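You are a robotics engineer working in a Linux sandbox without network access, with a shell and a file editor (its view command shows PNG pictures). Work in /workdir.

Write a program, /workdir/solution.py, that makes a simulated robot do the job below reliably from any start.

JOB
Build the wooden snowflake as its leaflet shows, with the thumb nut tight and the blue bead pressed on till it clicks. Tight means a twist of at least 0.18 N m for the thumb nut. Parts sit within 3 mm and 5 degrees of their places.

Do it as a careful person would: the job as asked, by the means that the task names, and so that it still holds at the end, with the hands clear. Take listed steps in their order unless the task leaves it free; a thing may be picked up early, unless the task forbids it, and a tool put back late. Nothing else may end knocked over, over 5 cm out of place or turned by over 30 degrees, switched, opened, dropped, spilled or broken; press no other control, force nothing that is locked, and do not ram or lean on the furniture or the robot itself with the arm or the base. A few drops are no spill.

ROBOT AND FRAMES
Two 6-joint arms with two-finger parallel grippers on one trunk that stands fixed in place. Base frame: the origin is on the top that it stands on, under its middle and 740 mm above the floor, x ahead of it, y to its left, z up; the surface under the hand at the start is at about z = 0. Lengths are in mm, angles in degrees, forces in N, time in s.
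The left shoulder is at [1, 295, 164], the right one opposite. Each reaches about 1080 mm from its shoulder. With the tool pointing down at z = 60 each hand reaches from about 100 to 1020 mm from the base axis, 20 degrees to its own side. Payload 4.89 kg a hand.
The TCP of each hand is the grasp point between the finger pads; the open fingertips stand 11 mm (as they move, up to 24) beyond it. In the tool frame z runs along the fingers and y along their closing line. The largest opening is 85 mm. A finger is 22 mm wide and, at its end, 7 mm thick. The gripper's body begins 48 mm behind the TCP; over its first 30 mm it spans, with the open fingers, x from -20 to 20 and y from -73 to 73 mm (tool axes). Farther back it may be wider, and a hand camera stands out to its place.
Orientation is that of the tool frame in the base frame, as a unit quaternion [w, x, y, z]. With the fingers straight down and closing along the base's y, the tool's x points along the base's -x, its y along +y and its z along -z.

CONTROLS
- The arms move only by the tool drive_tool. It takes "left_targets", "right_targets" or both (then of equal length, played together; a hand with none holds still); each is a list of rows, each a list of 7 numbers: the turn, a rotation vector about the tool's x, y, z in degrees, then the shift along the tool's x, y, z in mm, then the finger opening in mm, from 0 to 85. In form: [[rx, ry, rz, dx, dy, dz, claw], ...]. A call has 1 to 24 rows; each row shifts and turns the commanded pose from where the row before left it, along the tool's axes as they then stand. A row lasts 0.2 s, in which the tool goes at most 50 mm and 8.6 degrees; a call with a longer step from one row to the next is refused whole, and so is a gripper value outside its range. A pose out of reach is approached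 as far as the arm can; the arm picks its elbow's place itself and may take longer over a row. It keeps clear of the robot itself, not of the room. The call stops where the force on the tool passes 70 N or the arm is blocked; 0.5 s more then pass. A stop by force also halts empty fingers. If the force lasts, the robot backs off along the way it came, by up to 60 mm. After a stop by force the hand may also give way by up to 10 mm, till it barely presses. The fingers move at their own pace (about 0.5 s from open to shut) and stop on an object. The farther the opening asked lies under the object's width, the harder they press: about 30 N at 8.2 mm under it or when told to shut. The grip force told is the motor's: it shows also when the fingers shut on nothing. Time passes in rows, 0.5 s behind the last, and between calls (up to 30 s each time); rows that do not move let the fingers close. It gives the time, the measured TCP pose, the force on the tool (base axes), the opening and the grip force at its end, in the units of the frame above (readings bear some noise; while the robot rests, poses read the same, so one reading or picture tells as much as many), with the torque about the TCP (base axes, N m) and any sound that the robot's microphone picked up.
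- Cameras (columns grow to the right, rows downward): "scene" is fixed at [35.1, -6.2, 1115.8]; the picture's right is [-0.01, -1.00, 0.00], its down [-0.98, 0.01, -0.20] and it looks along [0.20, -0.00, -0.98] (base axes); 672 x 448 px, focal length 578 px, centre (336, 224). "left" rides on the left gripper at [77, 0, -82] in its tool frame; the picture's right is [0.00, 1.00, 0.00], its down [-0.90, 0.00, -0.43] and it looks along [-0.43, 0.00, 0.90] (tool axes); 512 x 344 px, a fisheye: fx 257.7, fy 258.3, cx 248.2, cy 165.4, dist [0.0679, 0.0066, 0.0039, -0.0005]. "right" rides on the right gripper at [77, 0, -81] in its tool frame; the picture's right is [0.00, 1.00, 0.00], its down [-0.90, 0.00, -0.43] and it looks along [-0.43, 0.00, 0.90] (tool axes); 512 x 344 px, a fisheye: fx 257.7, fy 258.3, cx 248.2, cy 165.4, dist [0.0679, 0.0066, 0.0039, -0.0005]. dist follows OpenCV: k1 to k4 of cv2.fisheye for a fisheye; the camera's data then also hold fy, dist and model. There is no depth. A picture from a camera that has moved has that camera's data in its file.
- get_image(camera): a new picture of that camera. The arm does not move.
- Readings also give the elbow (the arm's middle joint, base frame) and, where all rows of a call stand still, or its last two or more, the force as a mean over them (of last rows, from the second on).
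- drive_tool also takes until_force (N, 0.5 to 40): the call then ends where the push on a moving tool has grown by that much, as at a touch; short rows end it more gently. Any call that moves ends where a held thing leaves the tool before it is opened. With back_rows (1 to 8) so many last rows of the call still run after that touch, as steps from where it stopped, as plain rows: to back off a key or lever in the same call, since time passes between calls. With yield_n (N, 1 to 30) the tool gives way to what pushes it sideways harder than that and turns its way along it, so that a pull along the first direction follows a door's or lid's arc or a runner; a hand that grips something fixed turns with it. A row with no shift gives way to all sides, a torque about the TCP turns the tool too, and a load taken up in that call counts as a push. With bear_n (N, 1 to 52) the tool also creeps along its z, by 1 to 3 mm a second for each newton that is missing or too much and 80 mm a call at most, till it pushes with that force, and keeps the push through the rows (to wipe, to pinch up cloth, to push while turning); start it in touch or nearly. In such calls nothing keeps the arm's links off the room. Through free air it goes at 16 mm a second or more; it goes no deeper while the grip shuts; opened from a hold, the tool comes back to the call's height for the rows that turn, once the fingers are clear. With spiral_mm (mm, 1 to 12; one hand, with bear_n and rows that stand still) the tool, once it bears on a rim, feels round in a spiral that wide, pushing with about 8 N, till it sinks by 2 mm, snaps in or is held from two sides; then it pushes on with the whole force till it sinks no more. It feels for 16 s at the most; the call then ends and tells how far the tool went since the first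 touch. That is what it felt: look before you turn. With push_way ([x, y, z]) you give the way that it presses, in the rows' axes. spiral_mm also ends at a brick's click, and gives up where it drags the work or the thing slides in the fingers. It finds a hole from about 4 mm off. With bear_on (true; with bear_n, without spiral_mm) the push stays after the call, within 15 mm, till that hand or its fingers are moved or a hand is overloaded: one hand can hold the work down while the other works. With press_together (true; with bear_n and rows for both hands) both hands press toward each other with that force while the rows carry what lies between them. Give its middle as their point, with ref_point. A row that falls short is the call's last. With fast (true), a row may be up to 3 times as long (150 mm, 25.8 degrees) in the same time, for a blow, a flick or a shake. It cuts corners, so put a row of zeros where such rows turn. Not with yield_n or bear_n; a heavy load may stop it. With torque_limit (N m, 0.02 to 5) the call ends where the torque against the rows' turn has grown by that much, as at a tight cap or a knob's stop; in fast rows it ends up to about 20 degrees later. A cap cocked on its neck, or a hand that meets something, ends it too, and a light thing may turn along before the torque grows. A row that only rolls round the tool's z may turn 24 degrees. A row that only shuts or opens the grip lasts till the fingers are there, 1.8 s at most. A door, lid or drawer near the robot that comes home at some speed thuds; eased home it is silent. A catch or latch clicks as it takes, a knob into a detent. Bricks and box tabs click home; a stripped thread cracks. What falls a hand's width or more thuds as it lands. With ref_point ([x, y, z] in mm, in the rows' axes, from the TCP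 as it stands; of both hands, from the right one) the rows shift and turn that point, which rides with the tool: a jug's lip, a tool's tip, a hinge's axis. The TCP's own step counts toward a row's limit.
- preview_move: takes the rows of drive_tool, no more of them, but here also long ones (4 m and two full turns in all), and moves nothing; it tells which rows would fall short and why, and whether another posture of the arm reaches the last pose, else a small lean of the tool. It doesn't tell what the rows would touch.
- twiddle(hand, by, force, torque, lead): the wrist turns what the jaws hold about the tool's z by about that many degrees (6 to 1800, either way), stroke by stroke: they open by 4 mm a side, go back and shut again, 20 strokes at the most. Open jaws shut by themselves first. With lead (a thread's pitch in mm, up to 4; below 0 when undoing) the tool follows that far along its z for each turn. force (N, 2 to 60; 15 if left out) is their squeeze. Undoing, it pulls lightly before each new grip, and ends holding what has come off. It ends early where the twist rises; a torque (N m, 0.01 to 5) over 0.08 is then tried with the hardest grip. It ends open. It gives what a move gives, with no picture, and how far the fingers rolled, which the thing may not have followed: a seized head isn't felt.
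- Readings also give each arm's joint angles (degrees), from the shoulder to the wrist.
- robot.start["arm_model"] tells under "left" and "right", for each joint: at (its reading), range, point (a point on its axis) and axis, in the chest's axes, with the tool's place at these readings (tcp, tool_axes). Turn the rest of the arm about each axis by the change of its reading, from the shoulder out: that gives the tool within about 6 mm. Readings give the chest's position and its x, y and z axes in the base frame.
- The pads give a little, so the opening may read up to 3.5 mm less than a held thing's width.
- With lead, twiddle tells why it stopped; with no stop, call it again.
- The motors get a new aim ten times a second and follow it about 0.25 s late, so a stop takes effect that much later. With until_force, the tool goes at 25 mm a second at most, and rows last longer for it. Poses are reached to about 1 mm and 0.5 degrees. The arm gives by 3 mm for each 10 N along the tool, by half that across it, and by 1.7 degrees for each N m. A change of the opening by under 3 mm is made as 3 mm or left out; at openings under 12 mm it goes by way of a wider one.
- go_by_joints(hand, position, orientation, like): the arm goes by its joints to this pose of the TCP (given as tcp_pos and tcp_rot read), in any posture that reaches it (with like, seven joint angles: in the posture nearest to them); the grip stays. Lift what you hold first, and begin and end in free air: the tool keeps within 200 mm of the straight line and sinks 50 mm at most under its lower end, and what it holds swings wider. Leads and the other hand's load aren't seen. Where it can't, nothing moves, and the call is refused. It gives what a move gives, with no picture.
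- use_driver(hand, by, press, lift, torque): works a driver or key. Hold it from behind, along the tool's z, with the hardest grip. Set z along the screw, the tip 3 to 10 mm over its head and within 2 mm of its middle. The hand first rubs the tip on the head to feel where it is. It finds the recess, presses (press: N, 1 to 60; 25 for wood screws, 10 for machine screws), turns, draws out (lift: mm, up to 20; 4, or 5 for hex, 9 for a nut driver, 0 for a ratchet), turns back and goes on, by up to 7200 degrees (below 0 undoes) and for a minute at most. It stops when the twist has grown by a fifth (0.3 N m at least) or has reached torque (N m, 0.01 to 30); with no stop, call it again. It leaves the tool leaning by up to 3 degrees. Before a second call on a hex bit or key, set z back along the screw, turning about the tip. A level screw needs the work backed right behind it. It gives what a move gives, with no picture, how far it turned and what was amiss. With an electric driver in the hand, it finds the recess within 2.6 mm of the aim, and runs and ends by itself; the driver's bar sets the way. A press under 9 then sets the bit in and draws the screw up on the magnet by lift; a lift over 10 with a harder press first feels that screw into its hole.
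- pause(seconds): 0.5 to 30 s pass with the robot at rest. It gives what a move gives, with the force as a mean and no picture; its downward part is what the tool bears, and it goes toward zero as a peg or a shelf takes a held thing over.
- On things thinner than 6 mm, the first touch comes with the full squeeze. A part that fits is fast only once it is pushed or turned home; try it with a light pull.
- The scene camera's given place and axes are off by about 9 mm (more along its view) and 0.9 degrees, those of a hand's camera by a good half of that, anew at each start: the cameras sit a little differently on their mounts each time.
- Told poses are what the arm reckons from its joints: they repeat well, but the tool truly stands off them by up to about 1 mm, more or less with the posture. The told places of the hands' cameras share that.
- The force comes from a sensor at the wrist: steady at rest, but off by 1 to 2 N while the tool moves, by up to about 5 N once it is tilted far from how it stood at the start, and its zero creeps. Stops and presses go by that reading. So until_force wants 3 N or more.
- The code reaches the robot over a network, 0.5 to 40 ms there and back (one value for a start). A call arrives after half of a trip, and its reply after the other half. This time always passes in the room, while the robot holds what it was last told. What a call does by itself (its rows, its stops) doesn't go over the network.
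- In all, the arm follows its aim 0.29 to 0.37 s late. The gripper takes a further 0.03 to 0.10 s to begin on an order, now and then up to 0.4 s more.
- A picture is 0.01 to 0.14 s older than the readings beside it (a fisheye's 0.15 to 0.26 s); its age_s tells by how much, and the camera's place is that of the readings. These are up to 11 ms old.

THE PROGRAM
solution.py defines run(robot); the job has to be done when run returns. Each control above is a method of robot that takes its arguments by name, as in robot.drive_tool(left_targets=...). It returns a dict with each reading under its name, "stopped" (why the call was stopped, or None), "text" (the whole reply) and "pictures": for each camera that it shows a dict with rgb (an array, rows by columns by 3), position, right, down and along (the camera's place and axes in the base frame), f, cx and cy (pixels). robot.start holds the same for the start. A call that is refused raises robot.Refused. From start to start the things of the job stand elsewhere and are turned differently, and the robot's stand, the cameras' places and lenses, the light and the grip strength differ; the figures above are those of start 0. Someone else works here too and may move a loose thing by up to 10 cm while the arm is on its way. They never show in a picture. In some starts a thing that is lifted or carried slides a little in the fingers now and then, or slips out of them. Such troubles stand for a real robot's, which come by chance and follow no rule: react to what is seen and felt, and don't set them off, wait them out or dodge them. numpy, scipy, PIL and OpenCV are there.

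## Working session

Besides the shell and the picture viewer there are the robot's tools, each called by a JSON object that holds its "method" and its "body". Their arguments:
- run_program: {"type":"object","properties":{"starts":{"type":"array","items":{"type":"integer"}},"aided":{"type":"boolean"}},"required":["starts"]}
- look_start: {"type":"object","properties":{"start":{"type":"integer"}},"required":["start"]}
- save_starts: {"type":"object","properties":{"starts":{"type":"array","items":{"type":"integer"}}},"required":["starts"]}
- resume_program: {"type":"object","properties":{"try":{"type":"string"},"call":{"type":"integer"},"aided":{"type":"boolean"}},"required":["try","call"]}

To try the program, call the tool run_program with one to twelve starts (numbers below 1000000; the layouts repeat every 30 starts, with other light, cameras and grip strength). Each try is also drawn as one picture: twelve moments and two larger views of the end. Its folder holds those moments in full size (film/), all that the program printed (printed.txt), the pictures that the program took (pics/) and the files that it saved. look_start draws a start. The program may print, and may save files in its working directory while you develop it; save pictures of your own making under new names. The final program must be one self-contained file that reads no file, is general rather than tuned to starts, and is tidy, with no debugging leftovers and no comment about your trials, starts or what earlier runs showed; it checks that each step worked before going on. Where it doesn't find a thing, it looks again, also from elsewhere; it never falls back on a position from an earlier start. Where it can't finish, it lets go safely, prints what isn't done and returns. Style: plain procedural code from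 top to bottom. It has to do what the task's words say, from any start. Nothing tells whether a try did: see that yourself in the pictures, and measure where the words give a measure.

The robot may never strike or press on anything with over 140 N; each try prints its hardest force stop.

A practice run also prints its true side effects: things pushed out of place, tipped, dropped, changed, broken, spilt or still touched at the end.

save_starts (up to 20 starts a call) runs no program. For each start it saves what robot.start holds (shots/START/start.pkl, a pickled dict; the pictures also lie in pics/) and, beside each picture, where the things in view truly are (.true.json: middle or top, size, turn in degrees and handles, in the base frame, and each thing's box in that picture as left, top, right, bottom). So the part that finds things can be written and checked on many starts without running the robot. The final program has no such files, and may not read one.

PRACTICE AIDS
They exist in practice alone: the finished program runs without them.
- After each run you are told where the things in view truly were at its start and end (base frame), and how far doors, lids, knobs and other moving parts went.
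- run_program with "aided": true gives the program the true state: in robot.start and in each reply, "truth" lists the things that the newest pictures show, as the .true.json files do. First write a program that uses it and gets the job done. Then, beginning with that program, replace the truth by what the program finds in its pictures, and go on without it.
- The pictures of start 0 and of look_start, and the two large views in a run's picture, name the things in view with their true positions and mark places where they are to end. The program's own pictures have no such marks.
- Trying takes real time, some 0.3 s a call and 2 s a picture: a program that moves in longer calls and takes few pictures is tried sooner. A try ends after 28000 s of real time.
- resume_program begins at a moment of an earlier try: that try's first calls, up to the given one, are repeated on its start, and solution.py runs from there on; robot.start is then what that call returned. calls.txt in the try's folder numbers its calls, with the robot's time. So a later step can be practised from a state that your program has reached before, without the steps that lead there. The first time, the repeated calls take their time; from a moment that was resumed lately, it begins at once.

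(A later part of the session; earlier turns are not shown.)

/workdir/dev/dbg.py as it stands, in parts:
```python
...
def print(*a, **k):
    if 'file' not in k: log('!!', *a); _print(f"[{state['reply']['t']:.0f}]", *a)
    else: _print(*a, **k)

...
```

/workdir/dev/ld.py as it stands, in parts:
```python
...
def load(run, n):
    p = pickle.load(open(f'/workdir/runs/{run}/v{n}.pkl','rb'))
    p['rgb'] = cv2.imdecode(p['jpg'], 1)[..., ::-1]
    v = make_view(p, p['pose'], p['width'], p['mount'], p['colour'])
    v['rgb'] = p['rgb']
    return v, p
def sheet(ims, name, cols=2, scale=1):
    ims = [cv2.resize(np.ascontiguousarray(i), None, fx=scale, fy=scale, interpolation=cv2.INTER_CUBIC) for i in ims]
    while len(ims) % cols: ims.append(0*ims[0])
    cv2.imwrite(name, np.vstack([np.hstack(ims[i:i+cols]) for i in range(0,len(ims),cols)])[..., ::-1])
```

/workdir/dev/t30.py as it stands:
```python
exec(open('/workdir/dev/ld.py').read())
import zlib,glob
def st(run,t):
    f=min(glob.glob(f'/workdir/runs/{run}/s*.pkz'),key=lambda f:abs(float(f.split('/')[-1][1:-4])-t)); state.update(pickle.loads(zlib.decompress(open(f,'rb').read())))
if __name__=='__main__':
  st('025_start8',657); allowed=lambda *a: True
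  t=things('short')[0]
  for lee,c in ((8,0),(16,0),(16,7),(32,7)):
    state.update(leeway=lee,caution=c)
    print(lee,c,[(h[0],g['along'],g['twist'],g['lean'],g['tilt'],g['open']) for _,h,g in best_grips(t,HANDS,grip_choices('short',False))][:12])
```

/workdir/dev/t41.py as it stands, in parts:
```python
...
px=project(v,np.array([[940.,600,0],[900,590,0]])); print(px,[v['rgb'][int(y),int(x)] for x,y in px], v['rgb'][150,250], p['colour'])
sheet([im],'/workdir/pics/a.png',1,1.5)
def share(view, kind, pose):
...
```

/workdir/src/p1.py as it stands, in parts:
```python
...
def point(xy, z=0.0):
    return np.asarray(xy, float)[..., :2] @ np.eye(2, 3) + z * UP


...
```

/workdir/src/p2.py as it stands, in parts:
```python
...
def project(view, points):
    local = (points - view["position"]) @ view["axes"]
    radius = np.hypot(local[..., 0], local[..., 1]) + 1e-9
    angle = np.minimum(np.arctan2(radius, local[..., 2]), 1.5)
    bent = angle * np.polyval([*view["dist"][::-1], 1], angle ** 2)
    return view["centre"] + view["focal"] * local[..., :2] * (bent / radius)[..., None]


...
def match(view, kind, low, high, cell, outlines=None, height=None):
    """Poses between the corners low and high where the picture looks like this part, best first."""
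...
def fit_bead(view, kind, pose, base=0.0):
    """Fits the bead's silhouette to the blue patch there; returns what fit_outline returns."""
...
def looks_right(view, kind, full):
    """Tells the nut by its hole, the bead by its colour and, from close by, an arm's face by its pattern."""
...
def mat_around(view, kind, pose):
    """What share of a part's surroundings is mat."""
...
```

```bash
cd /workdir && cat src/p7.py src/p8.py; cat dev/dbg.py dev/r_round.py dev/cfg.py; head -c 300 dev/blob_.py
```

```text
def arm_poses():
    """Where the fitted arms lie, by their pockets, from as many views as it takes."""
    poses, hand = {}, nearest_hand(hub_pose())
    for roll in (None, -90, 90, 0):
        view = find_flake(hand, roll)
        for pocket in state["filled"] - set(poses):
            kind = pocket_kind(pocket)
            full, visible, fitting = fit_outline(view, kind, pocket_pose(hub_pose(), pocket, PLAY),
                                                 keep=outside_hub(kind), reaches=(5, 4, 3, 2, 1.5))
            if visible > 0.8 and fitting > 0.8:
                poses[pocket] = full[:3]
        if len(poses) == len(state["filled"]):
            return poses
    raise Setback("an arm is not seen in its pocket")


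def head_grips(kind):
    return [grip for grip in grip_choices(kind, False)
            if grip["along"] > 20 and grip["open"] < grip["width"] + 10 and abs(grip["axes"][2, 1]) < 0.1]


def straddle(hand, grip, pose):
    """Sets the open fingers down on both sides of a fitted arm's head."""
    position, axes = grip_pose(grip, pose)
    travel(hand, (position + (CARRY + 5) * UP, axes), grip["open"])
    settle(hand, (position + 16 * UP, axes))
    if not lower_to(hand, position[2], 7):
        raise Setback("the fingers came down on an arm")


def true_up():
    """Pushes home the fitted arms that have crept outwards; tells whether there were none."""
    poses = arm_poses()
    errors = {pocket: point(pocket_pose(hub_pose(), pocket)) - point(pose) for pocket, pose in poses.items()}
    out = {pocket: -error @ heading(poses[pocket][2]) for pocket, error in errors.items()}
    crept = sorted((pocket for pocket in out if out[pocket] > 1.6), key=out.get)
    for pocket in sorted(crept[-4:]):
        options = []
        for hand, grip in itertools.product(HANDS, head_grips(pocket_kind(pocket))):
            pose = grip_pose(grip, poses[pocket])
            if approach_room(hand, *pose, grip["open"], footprints(things("hub")[0])) > 0:
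                options.append((effort(hand, *pose) + grip["cost"], hand, grip))
        if not options:
            raise OutOfReach("an arm that has crept out cannot be reached")
        _, hand, grip = min(options, key=lambda option: option[0])
        straddle(hand, grip, poses[pocket])
        set_fingers(hand, grip["width"] - 4)
        shift(hand, (0.3 - out[pocket]) * heading(poses[pocket][2]))
        set_fingers(hand, grip["open"])
        shift(hand, 42 * UP)
    return not crept


# ---------------------------------------------------------------- cover, nut and bead

ABOVE_STUD = STUD_TOP + 8
TOP = {"cover": 16, "nut": 12, "bead": 18}
REST = {"cover": 12, "nut": 33.5, "bead": 43}    # how far down the stud each goes by its own weight
TIGHT = 0.29    # N m: well over what is asked, well under where the fingers slip


def stud_poses(hand, grip):
    """The poses over the stud at which this hand can both look and set a round part on, handiest first."""
    poses = point(hub_pose()) + np.arange(0, 360, 10.0)[:, None] * UP
    positions, axes = grip_pose(grip, poses)
    room = np.minimum(clearance(hand, positions + 12 * UP, axes, 85.0),
                      clearance(hand, positions + ABOVE_STUD * UP - 45 * axes[..., 0], axes, grip["open"]))
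    cost = effort(hand, positions, axes) + 15 * np.maximum(15 - room, 0)
    return poses[room > 2][np.argsort(cost[room > 2])]


def fetch(kind):
    """Does one thing towards holding this round part ready for the stud; returns the hand once it does."""
    if not clear_site():
        return None
    thing = min(things(kind), key=lambda t: apart(t["pose"], hub_pose()))
    hands = [hand for hand in HANDS if len(stud_poses(hand, grip_choices(kind, True)[0]))]
    options = best_grips(thing, hands, grip_choices(kind, True))
    if not options:
        move_aside([thing], hands)
        return None
    _, hand, grip = options[0]
    take(hand, thing, grip)
    return hand


def hold_over_stud(hand):
    """Checks the held round part and the hub in one picture, and brings the part to just above the stud."""
    kind = state["held"]["kind"]
    yaw = stud_poses(hand, state["held"])[0][2]
    position, axes = carrying_pose([*hub_pose()[:2], yaw], ABOVE_STUD)
    travel(hand, (position - 45 * axes[:, 0], axes))
    view = look(hand)
    pose, height = held_pose()
    if kind == "bead":
        full, fitting = fit_bead(view, kind, pose, height)[0], 1    # the pads' reflections fray its silhouette
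    else:
        full, _, fitting = fit_outline(view, "hole", pose, height + TOP[kind], reaches=(6, 4, 2.5, 2))
    if fitting < 0.6 or apart(full, pose) > 2:
        raise Setback(f"the {kind} has shifted in the fingers")
    note_grip(np.r_[full[:2], pose[2]], height)
    shape = project(view, posed(point(OUTLINE[kind]), [*pose, height + FACE[kind], 0, 0]))
    track_hub(view, shape.astype(np.float32))
    settle(hand, carrying_pose([*hub_pose()[:2], yaw], STUD_TOP + 4), tolerance=0.6)
    if not holding(hand, state["held"]["width"]):
        raise Setback(f"the {kind} slipped out")


def sink(hand, height, force):
    """Lowers the held part to this height, or till it resists; returns the height it got to."""
    lower_to(hand, measured(hand)[0][2] - held_pose()[1] + height, force)
    return held_pose()[1]


def thread_on(kind):
    """Does one thing towards having a round part on the stud; tells whether it is there now.

    Where the part catches on the stud's tip it is tried again a little to each side.
    """
    hand = fetch(kind)
    if not hand:
        return False
    hold_over_stud(hand)
    position, axes = state["aim"][hand]
    state["clicked"] = False
    for offset in (0 * UP, *point(circle(0.9, 5)), *point(circle(1.8, 8))):
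        if offset.any():
            shift(hand, (position[2] - state["aim"][hand][0][2]) * UP)
            settle(hand, (position + offset, axes), tolerance=0.6)
        if any(sink(hand, REST[kind] + 0.3, force) < REST[kind] + 1.8 for force in (6, 10)):
            state["loose"][kind] = 0
            let_go()
            return True
    raise Setback(f"the {kind} does not go over the stud")


def turning_poses(hand, angles, height):
    """The hand upright over the stud, rolled clockwise by these angles from the middle of the wrist's range."""
    return as_poses(hand, np.array([[*hub_pose()[:2], height, 0, 0, 2 * SIDE[hand] * angle] for angle in angles]))


def choose_hold():
    """The hand to turn the nut and its stroke, and the pocket and grip by which the other stops the snowflake."""
    angles, options = np.arange(-150, 151, 15.0), []
    for hand, pocket, grip in itertools.product(HANDS, range(0, 16, 2), head_grips("long")):
        pose = grip_pose(grip, pocket_pose(hub_pose(), pocket, PLAY))
        room = approach_room(other(hand), *pose, grip["open"], footprints(things("hub")[0]))
        if room > 2:
            free = np.minimum(*(clearance(hand, *turning_poses(hand, angles, z), 45.0, pose) for z in (54, 100)))
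            for stroke, in ndimage.find_objects(ndimage.label(free > 5)[0]):
                worth = np.ptp(angles[stroke]) + 4 * min(room, 15) + 4 * min(np.median(free[stroke]), 50)
                worth -= grip["cost"] / 4 + state["random"].uniform(0, 60 * state["tries"])
                options.append((worth, hand, angles[stroke][[0, -1]], pocket, grip))
    options = [option for option in options if np.ptp(option[2]) >= 90]
    if not options:
        raise OutOfReach("the hands cannot both work at the snowflake")
    return max(options, key=lambda option: option[0])[1:]


def wrist_angle(hand):
    return SIDE[hand] * wrist_roll(hand, *state["aim"][hand])


def roll_to(hand, angle, step, **options):
    """Rolls the tool on the spot to this clockwise angle of the wrist."""
    (position, axes), by = state["aim"][hand], angle - wrist_angle(hand)
    angles = np.linspace(0, by, int(abs(by) / step) + 2)[1:]
    return drive(hand, [(position, axes @ turn(a * UP)) for a in angles], **options)


def turn_nut(hand, stroke):
    """One stroke on the nut, from open fingers to open fingers; tells whether the nut is tight.

    The fingers bear down a little, which keeps the hub from riding about and shaking its arms loose.
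    """
    width, height = GRIPS["nut"][0][1], 57.5
    roll_to(hand, stroke[0], 20)
    positions, axes = turning_poses(hand, stroke[:1], height)
    settle(hand, (positions[0], axes[0]), tolerance=0.7)
    pause()
    idle = reading(hand, "moment")[2]
    set_fingers(hand, width - SQUEEZE)
    if not holding(hand, width):
        raise Setback("the fingers missed the nut")
    if not state["snug"]:
        shift(hand, -3 * UP)
        state["snug"] = not roll_to(hand, stroke[1], 10, torque_limit=0.1)
    twist = 0
    while state["snug"] and twist < TIGHT and wrist_angle(hand) < stroke[1]:
        position, axes = state["aim"][hand]
        drive(hand, [(position, axes @ turn(2.5 * UP))] * 4)
        twist = reading(hand, "moment")[2] - idle
        state["slack turns"] = 0 if twist > 0.1 else state["slack turns"] + 1
        state["snug"] = state["slack turns"] % 14 < 13
    shift(hand, (measured(hand)[0][2] - state["aim"][hand][0][2]) * UP, width + 12)
    return twist >= TIGHT


def tighten_nut():
    """Screws the nut down by a few strokes, with the other hand as a stop; tells whether it is tight."""
    if not true_up():
        return False
    hand, stroke, pocket, grip = choose_hold()
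    find_flake(other(hand))
    straddle(other(hand), grip, pocket_pose(hub_pose(), pocket, PLAY))
    (high,), (axes,) = turning_poses(hand, stroke[:1], 100)
    follow(hand, (high, axes), 60)
    track_hub(look(hand))
    settle(hand, (point(hub_pose(), 80), axes), GRIPS["nut"][0][1] + 12)
    if not lower_to(hand, 57.5, 7):
        raise Setback("the fingers came down on the nut")
    tight = any(turn_nut(hand, stroke) for _ in range(int(1300 / np.ptp(stroke))))
    shift(hand, 45 * UP)
    park(hand)
    shift(other(hand), 42 * UP)
    return tight


def press_bead():
    """Presses the bead straight home with the shut fingers, harder step by step, till it clicks."""
    grip = grip_choices("bead", True)[0]
    hands = [hand for hand in (nearest_hand(hub_pose()), *HANDS) if len(stud_poses(hand, grip))]
    if not hands:
        raise OutOfReach("the bead cannot be reached")
    hand = hands[0]
    find_flake(hand)
    axes = grip_pose(grip, stud_poses(hand, grip)[0])[1]
    top = REST["bead"] + TOP["bead"] + fingertip(0)
    travel(hand, (point(hub_pose(), top + 25), axes), 0)
    settle(hand, (point(hub_pose(), top + 6), axes))
    if lower_to(hand, top - 6, 5):
        state["loose"]["bead"] = 1
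        raise Setback("the bead is not on the stud")
    idle = reading(hand, "ft_force")
    for _ in range(12):
        force = reading(hand, "ft_force") - idle
        if state["clicked"] or force[2] > 52 or not shift(hand, 0.1 * point(force) - 2.5 * UP):
            break
    shift(hand, (top + 25 - state["aim"][hand][0][2]) * UP)
    if not state["clicked"]:
        raise Setback("the bead has not clicked")


# ---------------------------------------------------------------- the job

def begin(robot):
    start = robot.start
    state.update({"robot": robot, "reply": start, "random": np.random.default_rng(0),
                  "tries": 0, "knocks": 0, "caution": 0, "leeway": 0, "snags": NOWHERE,
                  "lost": [], "looks": 0, "rolled": 0 * UP,
                  "things": [], "loose": dict(COUNT), "filled": set(), "held": None, "views": [], "first views": [],
                  "astray": False, "snug": False, "slack turns": 0, "clicked": False})
    for name in ("aim", "width", "mount", "colour", "camera", "parking"):
        state[name] = {}
    for hand in HANDS:
        picture, (position, axes) = start["pictures"][hand], measured(hand)
        state["aim"][hand], state["width"][hand] = (position, axes), 85.0
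        state["mount"][hand], state["colour"][hand] = np.zeros(6), mat_colour(picture["rgb"])
        view = make_view(picture, (position, axes), opening(hand), np.zeros(6), state["colour"][hand])
        state["camera"][hand] = (view["position"] - position) @ axes, axes.T @ view["axes"]
        state["first views"].append({**view, "hand": hand})
    survey()


def withdraw():
    """Sets down what is still held and takes both hands clear of the work."""
    if state["held"]:
        sink(state["held"]["hand"], 0.3, 6)
        let_go()
    recover()
    for hand in HANDS:
        park(hand)


def run(robot):
    begin(robot)
    to_do = ["long arms", "short arms", "cover", "thumb nut", "bead", "last check"]
    try:
        for hand in HANDS:
            attempt(calibrate, hand)
        survey()
        attempt(search, *COUNT)
        state["site"] = choose_site()

        for kind in ARMS:
            for _ in range(COUNT[kind]):
                attempt(fit_arm, kind)
            to_do.remove(f"{kind} arms")
        attempt(true_up)

        attempt(thread_on, "cover")
        to_do.remove("cover")

        attempt(thread_on, "nut")
        attempt(tighten_nut)
        to_do.remove("thumb nut")

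        attempt(thread_on, "bead")
        attempt(press_bead)
        to_do.remove("bead")

        attempt(true_up)
        print("The snowflake is built.")
    except (Setback, robot.Refused) as trouble:
        print(f"Stopping, because {trouble}. Not done: {', '.join(to_do)}.")
    try:
        withdraw()
    except (Setback, robot.Refused) as trouble:
        print(f"The hands are not parked, because {trouble}.")


# ======================= development aids
import sys, pickle, time as _time
np.set_printoptions(legacy='1.25', precision=2, suppress=True, linewidth=200)
_log = open('log.txt', 'w')
def log(*a):
    print(f"[{state['reply']['t']:.0f}]", *a, file=_log, flush=True)
_pics = [0]
def _wrap(name, show):
    f = globals()[name]
    def g(*a, **k):
        r = f(*a, **k); show(r, *a, **k); return r
    g.__name__ = name; globals()[name] = g
_mv = make_view
def make_view(picture, pose, width, mount, colour):
    v = _mv(picture, pose, width, mount, colour); _pics[0] += 1; v['n'] = _pics[0]
    p = {k: x for k, x in picture.items() if k != 'rgb'}
    pickle.dump(dict(p, jpg=cv2.imencode('.png', picture['rgb'][..., ::-1])[1], pose=pose, width=width, mount=mount, colour=colour,
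                     things=state['things'], held=state['held'], filled=state['filled']), open(f'v{_pics[0]}.pkl', 'wb'))
    return v
_wrap('observe', lambda r, v: log('obs', v['n'], v['hand'], v['position'].round(), 'seen', ''.join(t['kind'][0] for t in r), 'list', ''.join(sorted(t['kind'][0] for t in state['things']))))
_wrap('calibrate', lambda r, h: log('calib', h, state['mount'][h], hub_pose()))
_wrap('choose_site', lambda r: log('site', r, hub_pose(), state['room']))
_wrap('take', lambda r, h, t, g: log('took', h, t['kind'], t['pose'], 'cost', g['cost'], 'w', opening(h), reading(h, 'gripper_force'), state['held']['position']))
_wrap('put_down', lambda r, p: log('put', p))
_wrap('plan', lambda r, h, g, w: len(r) > 2 and log('plan', h, len(r), r[:, :3].round().tolist()))
_wrap('track_hub', lambda r, v, *a: log('hub', v['n'], hub_pose()))
_fo = fit_outline
def fit_outline(view, kind, pose, height=None, slack=1e-3, keep=None, reaches=(5, 3, 2, 1.5)):
    r = _fo(view, kind, pose, height, slack, keep, reaches)
    if kind == "hole": keep = np.ones(1)
    if keep is not None and sys._getframe(1).f_code.co_name != "arm_poses":
        d = (point(r[0]) - point(pose)) @ turn(pose[2] * UP)
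        log('  fit', view['n'], kind, 'd', d[:2], round(r[0][2] - pose[2], 2), 'z', round(r[0][3] - (height or 12), 2), r[0][4:], 'vis', round(r[1], 2), 'fit', round(r[2], 2), keep.sum())
    return r
_lu = line_up
def line_up(hand, pose):
    t = state['reply']['t']; _lu(hand, pose); now = held_pose()[0]; te = TENON[state['held']['kind']]
    log('  lineup', round(state['reply']['t'] - t, 1), ((point(now) + te * heading(now[2]) - point(pose) - te * heading(pose[2])) @ turn(pose[2] * UP))[:2], round(wrap(now[2] - pose[2]), 2))
_wrap('seat_arm', lambda r, h, k: log('SEATED', h, k))
_dr = drive
def drive(hand, poses, width=None, **o):
    r = _dr(hand, poses, width, **o)
    x = [l[:200] for l in state['reply']['text'].split('\n') if not l.startswith(('left_', 'right_', 'chest', 't:', 'head pan')) and 'joints allow' not in l]
    if x or not r: log('  drive', hand, measured(hand)[0], reading(hand, 'ft_force'), x)
    return r
_print = print
def print(*a, **k):
    if 'file' not in k: log('!!', *a); _print(f"[{state['reply']['t']:.0f}]", *a)
    else: _print(*a, **k)

import zlib
def dump_state(*a):
    d = {k: v for k, v in state.items() if k not in ('robot', 'reply', 'views', 'first views')}
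    open(f"s{state['reply']['t']:07.1f}.pkz", 'wb').write(zlib.compress(pickle.dumps(d)))
_wrap('attempt', dump_state)
def restore(robot, blob):
    import base64
    state.update(pickle.loads(zlib.decompress(base64.b64decode(blob))))
    state.update({'robot': robot, 'reply': robot.start, 'views': [], 'first views': [], 'lost': state['lost'] or []})
def _show(hand, tag): log('  '+tag, hand, wrist_roll(hand, *measured(hand)).round(1), opening(hand), measured(hand)[0], reading(hand, 'ft_force'), reading(hand, 'moment')[2], reading(other(hand), 'ft_force'))
_wrap('turn_nut', lambda r, h, s: _show(h, f'stroke {r} {state["snug"]}'))
_wrap('choose_hold', lambda r: log('hold', r[0], r[1], r[2], r[3]['cost']))
_wrap('sink', lambda r, h, z, f: _show(h, f'sink {r:.1f} {held_pose()[0][:2] - hub_pose()[:2]}'))
def _radii(r):
    log('RAD', hub_pose(), ' '.join('%.1f/%.1f' % tuple(((point(r[k]) - point(pocket_pose(hub_pose(), k))) @ turn(r[k][2] * UP))[:2]) for k in sorted(r)))
_wrap('arm_poses', _radii)
_fb = fit_bead
def fit_bead(view, kind, pose, base=0.0):
    r = _fb(view, kind, pose, base)
    if base: log('  bead', view['n'], r[0][:2] - pose[:2], r[1:])
    return r
_dr2 = drive
def drive(hand, poses, width=None, **o):
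    r = _dr2(hand, poses, width, **o)
    if state.get('snug') and len(poses) == 4 and reading(hand, 'gripper_force') > 6 and measured(hand)[0][2] > 45: _show(hand, 'step')
    return r
def _truth(tag):
    t = state['reply'].get('truth')
    if t: log(tag, [(x.get('name'), x.get('middle') or x.get('top')) for x in t if 'arm' not in str(x.get('name'))])
_wrap('press_bead', lambda r: _show(nearest_hand(hub_pose()), 'pressed'))
_ls = least_squares
def least_squares(*a, **k):
    r = _ls(*a, **k)
    if 'loss' in k: log('  strays', np.abs(r.x[10:]).max().round(2), np.percentile(np.abs(r.fun), 85).round(2))
    return r
_wrap('detect_faces', lambda r, vs, k, p: log('FACES', [v['n'] for v in vs], p, sorted({(*(a['pose'] / 4).round() .astype(int) * 4, *(a['tops'] / 2).round().astype(int) * 2) for a in r}, key=lambda a: -a[3] - a[4])[:4]))
_wrap('detect_bars', lambda r, vs, p, t: log('BARS', [v['n'] for v in vs], p, r))
_wrap('pick', lambda r, h, t, g, *a: 'release' in g or a and log('picked', h, t['pose'], {k: g[k] for k in ('along', 'twist', 'lean', 'open')}, g['position'], opening(h)))
_wrap('roll_over', lambda r, a, w: log('ROLLED', a['pose'], state['rolled']))

def run(robot):
    restore(robot, BLOB)
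    rng = np.random.default_rng(SEED)
    def drop(kind):
        if not gather(): return False
        thing = things(kind)[0]
        options = best_grips(thing, HANDS, grip_choices(kind, True))
        if not options:
            move_aside([thing], HANDS); return False
        _, hand, grip = options[0]
        take(hand, thing, grip)
        travel(hand, carrying_pose(np.r_[SPOT + rng.normal(0, 30, 2), held_pose()[0][2]], 31 + rng.uniform(0, 25)))
        p, a = state["aim"][hand]
        way = next(w for w in heading(rng.uniform(0, 360, 99)) if min(clearance(hand, p + 125 * w + z * UP, a, 40.) for z in (0, 45)) > 15)
        rows = [row((p, a), (p + 24 * way, a), state["width"][hand] if i < 2 else grip["width"] + 3) for i in range(5)]
        state["reply"] = robot.drive_tool(**{f"{hand}_targets": rows})
        state["aim"][hand] = measured(hand)
        held = state["held"]; pose = held_pose()[0]; let_go(); forget({**held, "pose": pose})
        v = view_of(hand, pose * [1, 1, 0] - 15 * way, 200); observe(v)
        log("DROP", kind, v["n"], pose, [t["pose"] for t in things(kind)])
    for kind in KINDS:
        try:
            attempt(drop, kind); attempt(gather)
        except Setback as e:
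            log("FAILED", e); break
SEED = 2; SPOT = np.array([360., -300]); KINDS = ["bead"] * 8

BLOB = 'eJzsnQd8E/X7x1P23ku2gIAgeyPahyVI2XtjKbXpXukupRMotAwJW1mylL0EZRRFEX7KHoqILEE2KEtQ4BcoRUib5pLc3XOXfN7/1//3piN33/t8Lrk8Jm1jc03XFtA8Y7S+dkqeIFe/Uf6++pRSfiG+ARH10z+sPyLA083bx12fUmzECA93P/cgV51/0Ag3w//op+m1OVJKjRgx0lOX+UspJY024+bRvKk+JXfP9p0MnqZP0vfWP91t4Vdu/eIbUnIH61x17k+/RVt0QrFd+U/EavpH9vOp3eW
```

```bash
cd /workdir && cat dev/t42.py dev/ld.py dev/ed.py; ls runs | tail -8; ls runs/042*; grep -v "^\[[0-9]*\] *\(plan\|drive\)" runs/042*/log.txt | cut -c1-200 | head -150
```

```text
__name__='x'; exec(open('/workdir/dev/t30.py').read())
for n in [13]+list(range(14,64)):
    v,p=load('039_start33',n)
    r=detect(v,['bead','lying bead'],NOWHERE); r2=detect(v,['lying bead'],NOWHERE)
    if r or r2: print(n,[(t['kind'],t['pose'],int(t['distance'])) for t in r],[(t['pose']) for t in r2])
import sys, pickle, numpy as np, cv2
src = ''.join(open(f'/workdir/src/p{i}.py').read() for i in range(1,9) if __import__('os').path.exists(f'/workdir/src/p{i}.py'))
exec(src)
np.set_printoptions(precision=2, suppress=True, linewidth=200)
def load(run, n):
    p = pickle.load(open(f'/workdir/runs/{run}/v{n}.pkl','rb'))
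    p['rgb'] = cv2.imdecode(p['jpg'], 1)[..., ::-1]
    v = make_view(p, p['pose'], p['width'], p['mount'], p['colour'])
    v['rgb'] = p['rgb']
    return v, p
def sheet(ims, name, cols=2, scale=1):
    ims = [cv2.resize(np.ascontiguousarray(i), None, fx=scale, fy=scale, interpolation=cv2.INTER_CUBIC) for i in ims]
    while len(ims) % cols: ims.append(0*ims[0])
    cv2.imwrite(name, np.vstack([np.hstack(ims[i:i+cols]) for i in range(0,len(ims),cols)])[..., ::-1])
def sub(path, old, new, count=1):
    s=open(path).read(); assert old in s, (path, old); open(path,'w').write(s.replace(old,new,count))
p1,p2,p3,p4,p5,p6,p7,p8=[f'/workdir/src/p{i}.py' for i in range(1,9)]
036_start38
036_start41
037_start41
038_start41
039_start33
040_start33
041_start33
042_start33
calls.txt
film
film.png
log.txt
pics
printed.txt
s00752.0.pkz
s00785.4.pkz
s00804.6.pkz
s00832.1.pkz
s00850.0.pkz
s00876.7.pkz
s00896.2.pkz
s01133.3.pkz
s01199.0.pkz
s01216.1.pkz
s01221.2.pkz
s01310.5.pkz
s01327.8.pkz
s01331.4.pkz
solution.py
v1.pkl
v10.pkl
v11.pkl
v12.pkl
v13.pkl
v14.pkl
v15.pkl
v16.pkl
v17.pkl
v18.pkl
v19.pkl
v2.pkl
v20.pkl
v21.pkl
v22.pkl
v23.pkl
v24.pkl
v25.pkl
v26.pkl
v27.pkl
v28.pkl
v29.pkl
v3.pkl
v30.pkl
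v31.pkl
v32.pkl
v33.pkl
v34.pkl
v35.pkl
v36.pkl
v37.pkl
v38.pkl
v39.pkl
v4.pkl
v40.pkl
v41.pkl
v42.pkl
v43.pkl
v44.pkl
v45.pkl
v46.pkl
v47.pkl
v48.pkl
v49.pkl
v5.pkl
v50.pkl
v51.pkl
v52.pkl
v53.pkl
v54.pkl
v55.pkl
v56.pkl
v57.pkl
v58.pkl
v59.pkl
v6.pkl
v60.pkl
v61.pkl
v62.pkl
v63.pkl
v64.pkl
v65.pkl
v66.pkl
v67.pkl
v68.pkl
v69.pkl
v7.pkl
v70.pkl
v71.pkl
v72.pkl
v73.pkl
v74.pkl
v75.pkl
v76.pkl
v8.pkl
v9.pkl
[737] obs 1 right [ 600. -258.  191.] seen b list bchn
[743] took right bead [ 654.59 -255.59    0.  ] cost 0 w 17.7 31.2 [ 0.28  0.05 25.2 ]
[752] obs 2 right [ 393. -259.  202.] seen cl list hln
[752] DROP bead 2 [ 465.72 -250.25   -0.11] []
[763] obs 3 left [ 559. -179.  127.] seen b list bhn
[766] obs 4 left [ 535. -176.  196.] seen l list hln
[774] took left lying bead [ 434.42 -225.63   21.44] cost 120 w 17.7 31.6 [ 5.13 -0.07 28.  ]
[782] put [ 405.   -175.      3.83]
[782] ROLLED [ 434.42 -225.63   21.44] [ 0.06 -1.    0.  ]
[785] obs 5 left [488. -74. 365.] seen cnb list bchn
[789] obs 6 left [ 446. -200.  180.] seen b list bchn
[796] took left bead [ 401.12 -171.71   32.7 ] cost 0 w 17.2 32.2 [ 0.2  -0.53 25.8 ]
[805] obs 7 left [ 387. -239.  189.] seen nl list chln
[805] DROP bead 7 [ 342.65 -192.16   32.71] []
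[810] obs 8 left [ 313. -157.  130.] seen  list chln
[813] obs 9 left [ 336. -222.  217.] seen l list chln
[820] took left lying bead [ 334.07 -285.57  100.4 ] cost 120 w 17.7 33.3 [ 5.57  0.16 27.9 ]
[828] put [ 295.   -190.    125.54]
[828] ROLLED [ 334.07 -285.57  100.4 ] [0.82 0.58 0.  ]
[832] obs 10 left [281.  -8. 308.] seen cnb list bchn
[836] obs 11 left [ 344. -160.  179.] seen nb list bchn
[842] took left bead [ 302.44 -192.35  -17.73] cost 0 w 17.9 35.3 [ 0.37  0.58 25.8 ]
[850] obs 12 left [ 397. -176.  190.] seen nl list chln
[850] DROP bead 12 [ 350.67 -198.94  -17.73] []
[852] obs 13 left [ 398. -181.  219.] seen nl list chln
[866] took left lying bead [ 349.92 -223.07  280.  ] cost 120 w 17.7 33.6 [ 5.8  -0.09 28.  ]
[874] put [ 355.   -195.    279.54]
[874] ROLLED [ 349.92 -223.07  280.  ] [-0.99 -0.16  0.  ]
[877] obs 14 left [ 341. -165.  378.] seen cb list bchn
[880] obs 15 left [ 322. -236.  179.] seen nb list bchn
[888] took left bead [ 355.09 -195.44   33.49] cost 0 w 17.7 30.4 [ 0.79  0.27 26.2 ]
[896] obs 16 left [ 337. -235.  190.] seen nl list chln
[896] DROP bead 16 [ 363.49 -171.06   33.9 ] []
[907] obs 17 right [ 476. -341.  129.] seen cb list bchn
[910] obs 18 right [ 465. -276.  229.] seen cl list chln
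[919] took right lying bead [ 407.29 -244.59  304.95] cost 120 w 17.2 33.7 [ 5.27  0.04 27.7 ]
[927] put [ 410.  -255.   244.2]
[927] ROLLED [ 407.29 -244.59  304.95] [-0.9   0.43  0.  ]
[931] obs 19 right [ 302. -224.  392.] seen c list chn
[938] obs 20 left [330. 829. 253.] seen  list chn
[944] obs 21 left [519. 555. 357.] seen  list chn
[950] obs 22 left [500. -77. 272.] seen c list chn
[954] obs 23 left [442. -66. 337.] seen c list chn
[960] obs 24 left [198. 754. 294.] seen  list chn
[972] obs 25 left [257.  83. 268.] seen  list chn
[978] obs 26 left [394. 648. 264.] seen  list chn
[988] obs 27 right [ 330. -311.  288.] seen  list chn
[992] obs 28 right [ 486. -232.  332.] seen cn list chn
[995] obs 29 right [ 659. -154.  359.] seen  list chn
[1004] obs 30 left [376. 578. 300.] seen  list chn
[1010] obs 31 left [469. 242. 264.] seen  list chn
[1016] obs 32 left [264. 202. 252.] seen  list chn
[1024] obs 33 right [ 250. -215.  220.] seen  list chn
[1024] !! gather: not found: bead
[1028] obs 34 right [ 568. -201.  364.] seen cn list chn
[1035] obs 35 left [478. 485. 383.] seen  list chn
[1040] obs 36 left [340. 121. 345.] seen  list chn
[1050] obs 37 right [ 360. -305.  319.] seen n list chn
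[1059] obs 38 left [217. 690. 332.] seen  list chn
[1068] obs 39 left [533. 102. 297.] seen  list chn
[1072] obs 40 left [192.  62. 342.] seen n list chn
[1076] obs 41 left [485. -39. 260.] seen c list chn
[1082] obs 42 left [323. 491. 305.] seen  list chn
[1088] obs 43 right [ 397. -319.  276.] seen  list chn
[1095] obs 44 left [433. 589. 293.] seen  list chn
[1101] obs 45 left [438.  -4. 302.] seen  list chn
[1107] obs 46 left [162. 358. 336.] seen  list chn
[1115] obs 47 right [ 301. -423.  370.] seen  list chn
[1124] obs 48 left [193. 171. 335.] seen n list chn
[1124] !! gather: not found: bead
[1128] obs 49 left [268. 404. 320.] seen  list chn
[1133] obs 50 left [357.  52. 275.] seen nb list bchn
[1138] obs 51 left [ 536. -179.  174.] seen cl list chln
[1145] took left cover [ 495.3  -209.66   -0.  ] cost 0 w 33.6 33.3 [-0.06  0.05 29.9 ]
[1152] put [ 310.   -205.    356.23]
[1157] obs 52 left [ 320. -176.  132.] seen l list chln
[1159] obs 53 left [ 344. -165.  195.] seen l list chln
[1167] took left lying bead [ 435.13 -235.17  153.98] cost 120 w 17.2 34.3 [ 5.71 -0.06 28.6 ]
[1175] put [ 420.   -190.     69.39]
[1175] ROLLED [ 435.13 -235.17  153.98] [ 0.93 -0.35  0.  ]
[1180] obs 54 left [314.  45. 265.] seen cb list bchn
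[1184] obs 55 left [ 432. -140.  179.] seen b list bchn
[1191] took left bead [ 417.44 -190.03   36.14] cost 0 w 17.7 30.9 [ 0.14  0.13 25.8 ]
[1199] obs 56 left [ 304. -242.  189.] seen b list bchn
[1199] DROP bead 56 [ 272.56 -292.38   36.14] [array([ 335.35, -327.61,  -12.2 ])]
[1201] obs 57 left [ 358. -279.  179.] seen b list bchn
[1208] took left bead [ 335.35 -327.61  -12.2 ] cost 0 w 17.7 34.5 [-0.07 -0.65 25.7 ]
[1216] obs 58 left [ 309. -200.  190.] seen  list chn
[1216] DROP bead 58 [ 266.91 -236.98  -12.2 ] []
[1221] obs 59 left [173. -84. 347.] seen cb list bchn
[1226] obs 60 left [ 249. -320.  180.] seen c list bchn
[1230] obs 61 left [ 264. -392.  217.] seen l list chln
[1230] !! drop: the bead part is not where it was
[1235] obs 62 left [ 235. -216.  131.] seen  list chln
[1239] obs 63 left [ 344. -288.  218.] seen  list chln
[1239] !! drop: the lying bead part is not where it was
[1251] obs 64 right [ 451. -180.  294.] seen l list chln
[1254] obs 65 right [ 252. -200.  140.] seen l list chln
[1257] obs 66 right [ 311. -265.  229.] seen  list chln
[1257] !! drop: the lying bead part is not where it was
[1261] obs 67 right [ 239. -211.  139.] seen b list bchn
[1264] obs 68 right [ 313. -270.  229.] seen l list chln
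[1264] !! drop: the lying bead part is not where it was
[1268] obs 69 right [ 236. -205.  139.] seen b list bchn
[1271] obs 70 right [ 311. -265.  229.] seen l list chln
[1280] took right lying bead [ 296.48 -331.25  114.84] cost 180 w 17.9 37.5 [ 5.14 -0.15 28.  ]
[1288] put [ 400.   -235.    160.58]
[1288] ROLLED [ 296.48 -331.25  114.84] [0.33 0.94 0.  ]
[1292] obs 71 right [ 274. -366.  357.] seen cnb list bchn
[1296] obs 72 right [ 353. -197.  190.] seen b list bchn
[1304] took right bead [ 397.02 -229.29    1.23] cost 0 w 17.7 33.4 [ 0.13 -0.05 26.2 ]
[1310] obs 73 right [ 337. -295.  202.] seen b list bchn
[1310] DROP bead 73 [ 393.47 -339.05    1.23] [array([ 375.76, -262.77,   33.31])]
[1313] obs 74 right [ 326. -240.  192.] seen b list bchn
[1320] took right bead [ 375.76 -262.77   33.31] cost 0 w 17.9 33.7 [-0.17  0.63 26.  ]
[1328] obs 75 right [ 401. -249.  202.] seen  list chn
[1328] DROP bead 75 [ 468.49 -270.03   33.31] []
[1331] obs 76 right [ 606. -106.  362.] seen cb list bchn
```

```bash
cd /workdir && cat > dev/t43.py <<'EOF'
__name__='x'; exec(open('/workdir/dev/t30.py').read())
run='042_start33'
truth={3:(434.4,-225.6),4:(434.4,-225.6),5:(401,-172),6:(401,-172),7:(334,-285.6),8:(334,-285.6),9:(334,-285.6),10:(302,-192),11:(302,-192),12:(350,-223),13:(350,-223),14:(355,-195),15:(355,-195),16:(407,-244.6),17:(407,-244.6),18:(407,-244.6),19:(435,-235),22:(435,-235),23:(435,-235),28:(435,-235),50:(435,-235),51:(435,-235),52:(435,-235),53:(435,-235),54:(417,-190),55:(417,-190),56:(335,-327),57:(335,-327),59:(296.5,-331),60:(296.5,-331),61:(296.5,-331),62:(296.5,-331),63:(296.5,-331),64:(296.5,-331),65:(296.5,-331),66:(296.5,-331),67:(296.5,-331),68:(296.5,-331),69:(296.5,-331),70:(296.5,-331),71:(397,-229),72:(397,-229),73:(375.8,-262.8),74:(375.8,-262.8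)}
ims=[]
_ls=least_squares
costs=[]
def least_squares(*a,**k):
    r=_ls(*a,**k); costs.append(r.cost); return r
for n,xy in truth.items():
    v,p=load(run,n)
    px=project(v,point(xy,9))
    ms=match(v,'bead',np.array(xy)-40,np.array(xy)+40,2.0)
    out=[]
    for kind in ('bead','lying bead'):
        if len(ms):
            costs.clear(); f,vis,fit=fit_bead(v,kind,ms[0]); out.append(f"{f[:3]} vis {vis:.2f} fit {fit:.2f} rms {np.sqrt(2*min(costs)/24):.2f} ok {looks_right(v,kind,f)}")
    print(n,int(np.linalg.norm(point(xy)-v['position'])),'around %.2f'%mat_around(v,'bead',point(xy)),*out,sep=' | ')
    im=np.pad(v['rgb'],((40,40),(40,40),(0,0)))
    x,y=np.clip(px.round().astype(int),0,[511,343])
    c=cv2.resize(im[y+15:y+65,x+15:x+65],None,fx=3,fy=3,interpolation=cv2.INTER_CUBIC).copy()
    cv2.putText(c,str(n),(2,14),0,0.5,(255,255,0)); ims.append(c)
sheet(ims,'pics/a.png',9)
EOF
python dev/t43.py
```

```text
3 | 183 | around 0.44 | [ 428.52 -229.38  -27.58] vis 1.00 fit 1.00 rms 0.71 ok True | [ 428.54 -229.49  203.01] vis 1.00 fit 1.00 rms 0.63 ok True
4 | 225 | around 0.61 | [ 430.45 -228.43  -16.53] vis 1.00 fit 0.67 rms 1.16 ok True | [ 434.23 -226.52   26.81] vis 1.00 fit 0.96 rms 0.73 ok True
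5 | 388 | around 1.00 | [ 401.12 -171.71   32.7 ] vis 1.00 fit 1.00 rms 0.72 ok True | [ 403.16 -169.23   51.94] vis 1.00 fit 1.00 rms 0.49 ok True
6 | 187 | around 1.00 | [ 401.53 -172.01   31.82] vis 1.00 fit 1.00 rms 0.82 ok True | [ 403.94 -173.41  -29.22] vis 1.00 fit 0.83 rms 0.94 ok True
7 | 202 | around 1.00 | [ 333.56 -288.19   19.58] vis 1.00 fit 0.42 rms 1.86 ok True | [ 334.07 -285.57  100.4 ] vis 1.00 fit 1.00 rms 0.66 ok True
8 | 184 | around 0.81 | [ 335.19 -291.97   17.32] vis 1.00 fit 0.42 rms 1.51 ok True | [ 335.42 -292.01  283.52] vis 1.00 fit 0.50 rms 1.43 ok True
9 | 226 | around 1.00 | [ 334.76 -288.18  -30.88] vis 1.00 fit 0.12 rms 2.06 ok True | [ 334.52 -285.28   97.46] vis 1.00 fit 0.92 rms 0.99 ok True
10 | 359 | around 1.00 | [ 302.44 -192.35  -17.73] vis 1.00 fit 1.00 rms 0.81 ok True | [ 302.43 -188.09   84.77] vis 1.00 fit 1.00 rms 0.55 ok True
11 | 186 | around 1.00 | [ 302.22 -192.58  -18.64] vis 1.00 fit 1.00 rms 0.84 ok True | [ 304.28 -190.67   45.36] vis 1.00 fit 0.88 rms 0.91 ok True
12 | 201 | around 1.00 | [ 348.85 -222.1   -15.54] vis 1.00 fit 0.38 rms 1.66 ok True | [ 349.92 -223.07  280.  ] vis 1.00 fit 0.96 rms 0.76 ok True
13 | 227 | around 1.00 | [ 348.89 -222.17  -30.78] vis 1.00 fit 0.42 rms 1.73 ok True | [ 349.81 -223.28  278.21] vis 1.00 fit 0.96 rms 0.78 ok True
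14 | 379 | around 1.00 | [ 355.09 -195.44   33.49] vis 1.00 fit 1.00 rms 1.01 ok True | [ 354.28 -193.79  116.23] vis 1.00 fit 1.00 rms 0.57 ok True
15 | 186 | around 1.00 | [ 354.8  -195.17   -6.9 ] vis 1.00 fit 0.96 rms 0.77 ok True | [ 353.05 -197.36  231.34] vis 1.00 fit 0.79 rms 1.00 ok True
16 | 202 | around 1.00 | [ 407.38 -243.27  -20.4 ] vis 1.00 fit 0.38 rms 2.00 ok True | [ 407.28 -244.6   304.63] vis 1.00 fit 0.92 rms 0.91 ok True
17 | 174 | around 0.81 | [ 403.9  -239.59   -1.67] vis 1.00 fit 0.79 rms 0.93 ok True | [ 407.03 -244.04  304.46] vis 1.00 fit 1.00 rms 0.58 ok True
18 | 238 | around 1.00 | [ 405.04 -241.58  -29.75] vis 1.00 fit 0.46 rms 1.65 ok True | [ 407.02 -243.59  307.32] vis 1.00 fit 1.00 rms 0.63 ok True
19 | 414 | around 0.67 | [ 437.85 -235.24  -36.88] vis 1.00 fit 0.71 rms 0.95 ok True | [ 434.95 -234.24  152.73] vis 1.00 fit 0.96 rms 0.60 ok True
22 | 321 | around 0.25 | [ 438.99 -233.76   10.2 ] vis 0.23 fit 0.46 rms 2.72 ok True | [ 440.72 -233.65  302.66] vis 0.34 fit 0.46 rms 2.45 ok True
23 | 376 | around 0.63 | [ 437.47 -237.72  -13.76] vis 1.00 fit 0.62 rms 1.14 ok True | [ 438.74 -237.72  306.94] vis 1.00 fit 0.92 rms 0.76 ok True
28 | 335 | around 0.64 | [ 435.71 -234.81  -10.68] vis 1.00 fit 0.75 rms 1.10 ok True | [ 434.49 -234.3   162.8 ] vis 1.00 fit 1.00 rms 0.59 ok True
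50 | 405 | around 0.52 | [ 439.3  -240.56    1.75] vis 1.00 fit 0.83 rms 0.91 ok True | [ 440.32 -239.68  312.74] vis 1.00 fit 1.00 rms 0.72 ok True
51 | 209 | around 0.62 | [ 435.13 -237.02   -7.71] vis 1.00 fit 0.54 rms 1.56 ok True | [ 435.13 -235.17  153.98] vis 1.00 fit 0.83 rms 0.94 ok True
52 | 184 | around 0.88 | [ 442.53 -237.73  -18.74] vis 1.00 fit 0.71 rms 1.15 ok True | [ 442.54 -237.91  330.4 ] vis 1.00 fit 0.79 rms 1.07 ok True
53 | 226 | around 0.88 | [ 440.97 -237.1    30.46] vis 1.00 fit 0.25 rms 1.65 ok True | [ 437.26 -234.93  154.48] vis 1.00 fit 0.92 rms 1.07 ok True
54 | 368 | around 0.90 | [ 417.43 -190.     36.14] vis 1.00 fit 0.96 rms 0.94 ok True | [ 415.38 -184.88  109.87] vis 1.00 fit 1.00 rms 0.85 ok True
55 | 186 | around 1.00 | [ 417.43 -189.97   15.34] vis 1.00 fit 0.92 rms 0.98 ok True | [ 418.   -187.25   80.65] vis 1.00 fit 0.92 rms 0.83 ok True
56 | 209 | around 1.00 | [ 335.35 -327.61   17.8 ] vis 1.00 fit 1.00 rms 0.89 ok True | [ 333.92 -324.17  113.99] vis 1.00 fit 0.96 rms 0.57 ok True
57 | 186 | around 1.00 | [ 335.35 -327.32   36.84] vis 1.00 fit 0.92 rms 0.99 ok True | [ 336.62 -324.79   62.57] vis 1.00 fit 0.83 rms 0.94 ok True
59 | 443 | around 0.88 | [ 299.   -337.    -14.76] vis 1.00 fit 0.79 rms 1.16 ok True | [ 296.96 -332.68  112.71] vis 1.00 fit 1.00 rms 1.03 ok True
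60 | 186 | around 1.00 | [ 298.59 -334.02   -1.23] vis 1.00 fit 0.25 rms 2.66 ok True | [ 296.99 -332.16  116.02] vis 1.00 fit 0.58 rms 1.27 ok True
61 | 228 | around 1.00 | [ 297.86 -332.43  -30.62] vis 1.00 fit 0.54 rms 1.55 ok True | [ 296.56 -331.78  119.2 ] vis 1.00 fit 0.96 rms 0.67 ok True
62 | 184 | around 0.88 | [ 299.82 -337.38   24.88] vis 1.00 fit 0.58 rms 1.24 ok True | [ 299.64 -337.58  292.87] vis 1.00 fit 0.67 rms 1.14 ok True
63 | 227 | around 1.00 | [ 297.18 -334.6    -0.29] vis 1.00 fit 0.25 rms 2.25 ok True | [ 297.21 -332.36  111.3 ] vis 1.00 fit 0.58 rms 1.27 ok True
64 | 364 | around 1.00 | [ 295.65 -333.98  -15.69] vis 1.00 fit 0.79 rms 1.13 ok True | [ 296.67 -330.54  107.83] vis 1.00 fit 1.00 rms 0.75 ok True
65 | 196 | around 0.88 | [ 298.26 -336.4    27.03] vis 1.00 fit 0.62 rms 1.09 ok True | [ 296.18 -331.12  114.04] vis 1.00 fit 0.92 rms 0.88 ok True
66 | 238 | around 1.00 | [ 297.25 -333.8    40.  ] vis 1.00 fit 0.17 rms 2.21 ok True | [ 296.65 -331.12  113.44] vis 1.00 fit 0.75 rms 1.18 ok True
67 | 192 | around 0.88 | [ 298.54 -336.12    2.57] vis 1.00 fit 0.83 rms 1.08 ok True | [ 296.18 -331.07  114.67] vis 1.00 fit 0.92 rms 0.85 ok True
68 | 237 | around 1.00 | [ 297.07 -333.79   30.66] vis 1.00 fit 0.21 rms 2.10 ok True | [ 296.48 -331.25  114.84] vis 1.00 fit 0.79 rms 1.08 ok True
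69 | 197 | around 0.88 | [ 298.62 -336.44  -11.53] vis 1.00 fit 0.96 rms 0.97 ok True | [ 296.18 -331.27  114.85] vis 1.00 fit 1.00 rms 0.80 ok True
70 | 238 | around 1.00 | [ 297.08 -333.84   40.  ] vis 1.00 fit 0.17 rms 2.09 ok True | [ 296.52 -331.14  112.44] vis 1.00 fit 0.79 rms 1.11 ok True
71 | 401 | around 1.00 | [ 397.02 -229.29    1.23] vis 1.00 fit 1.00 rms 0.25 ok True | [ 394.12 -231.92  217.9 ] vis 1.00 fit 1.00 rms 0.31 ok True
72 | 197 | around 1.00 | [ 396.55 -230.08   36.25] vis 1.00 fit 1.00 rms 0.76 ok True | [ 394.77 -227.98  124.49] vis 1.00 fit 0.88 rms 0.91 ok True
73 | 207 | around 1.00 | [ 375.76 -262.77   18.31] vis 1.00 fit 1.00 rms 0.47 ok True | [ 374.12 -264.76  233.81] vis 1.00 fit 0.67 rms 1.21 ok True
74 | 199 | around 1.00 | [ 375.45 -263.2   -11.57] vis 1.00 fit 1.00 rms 0.69 ok True | [ 373.81 -261.2   118.86] vis 1.00 fit 0.79 rms 0.98 ok True
```

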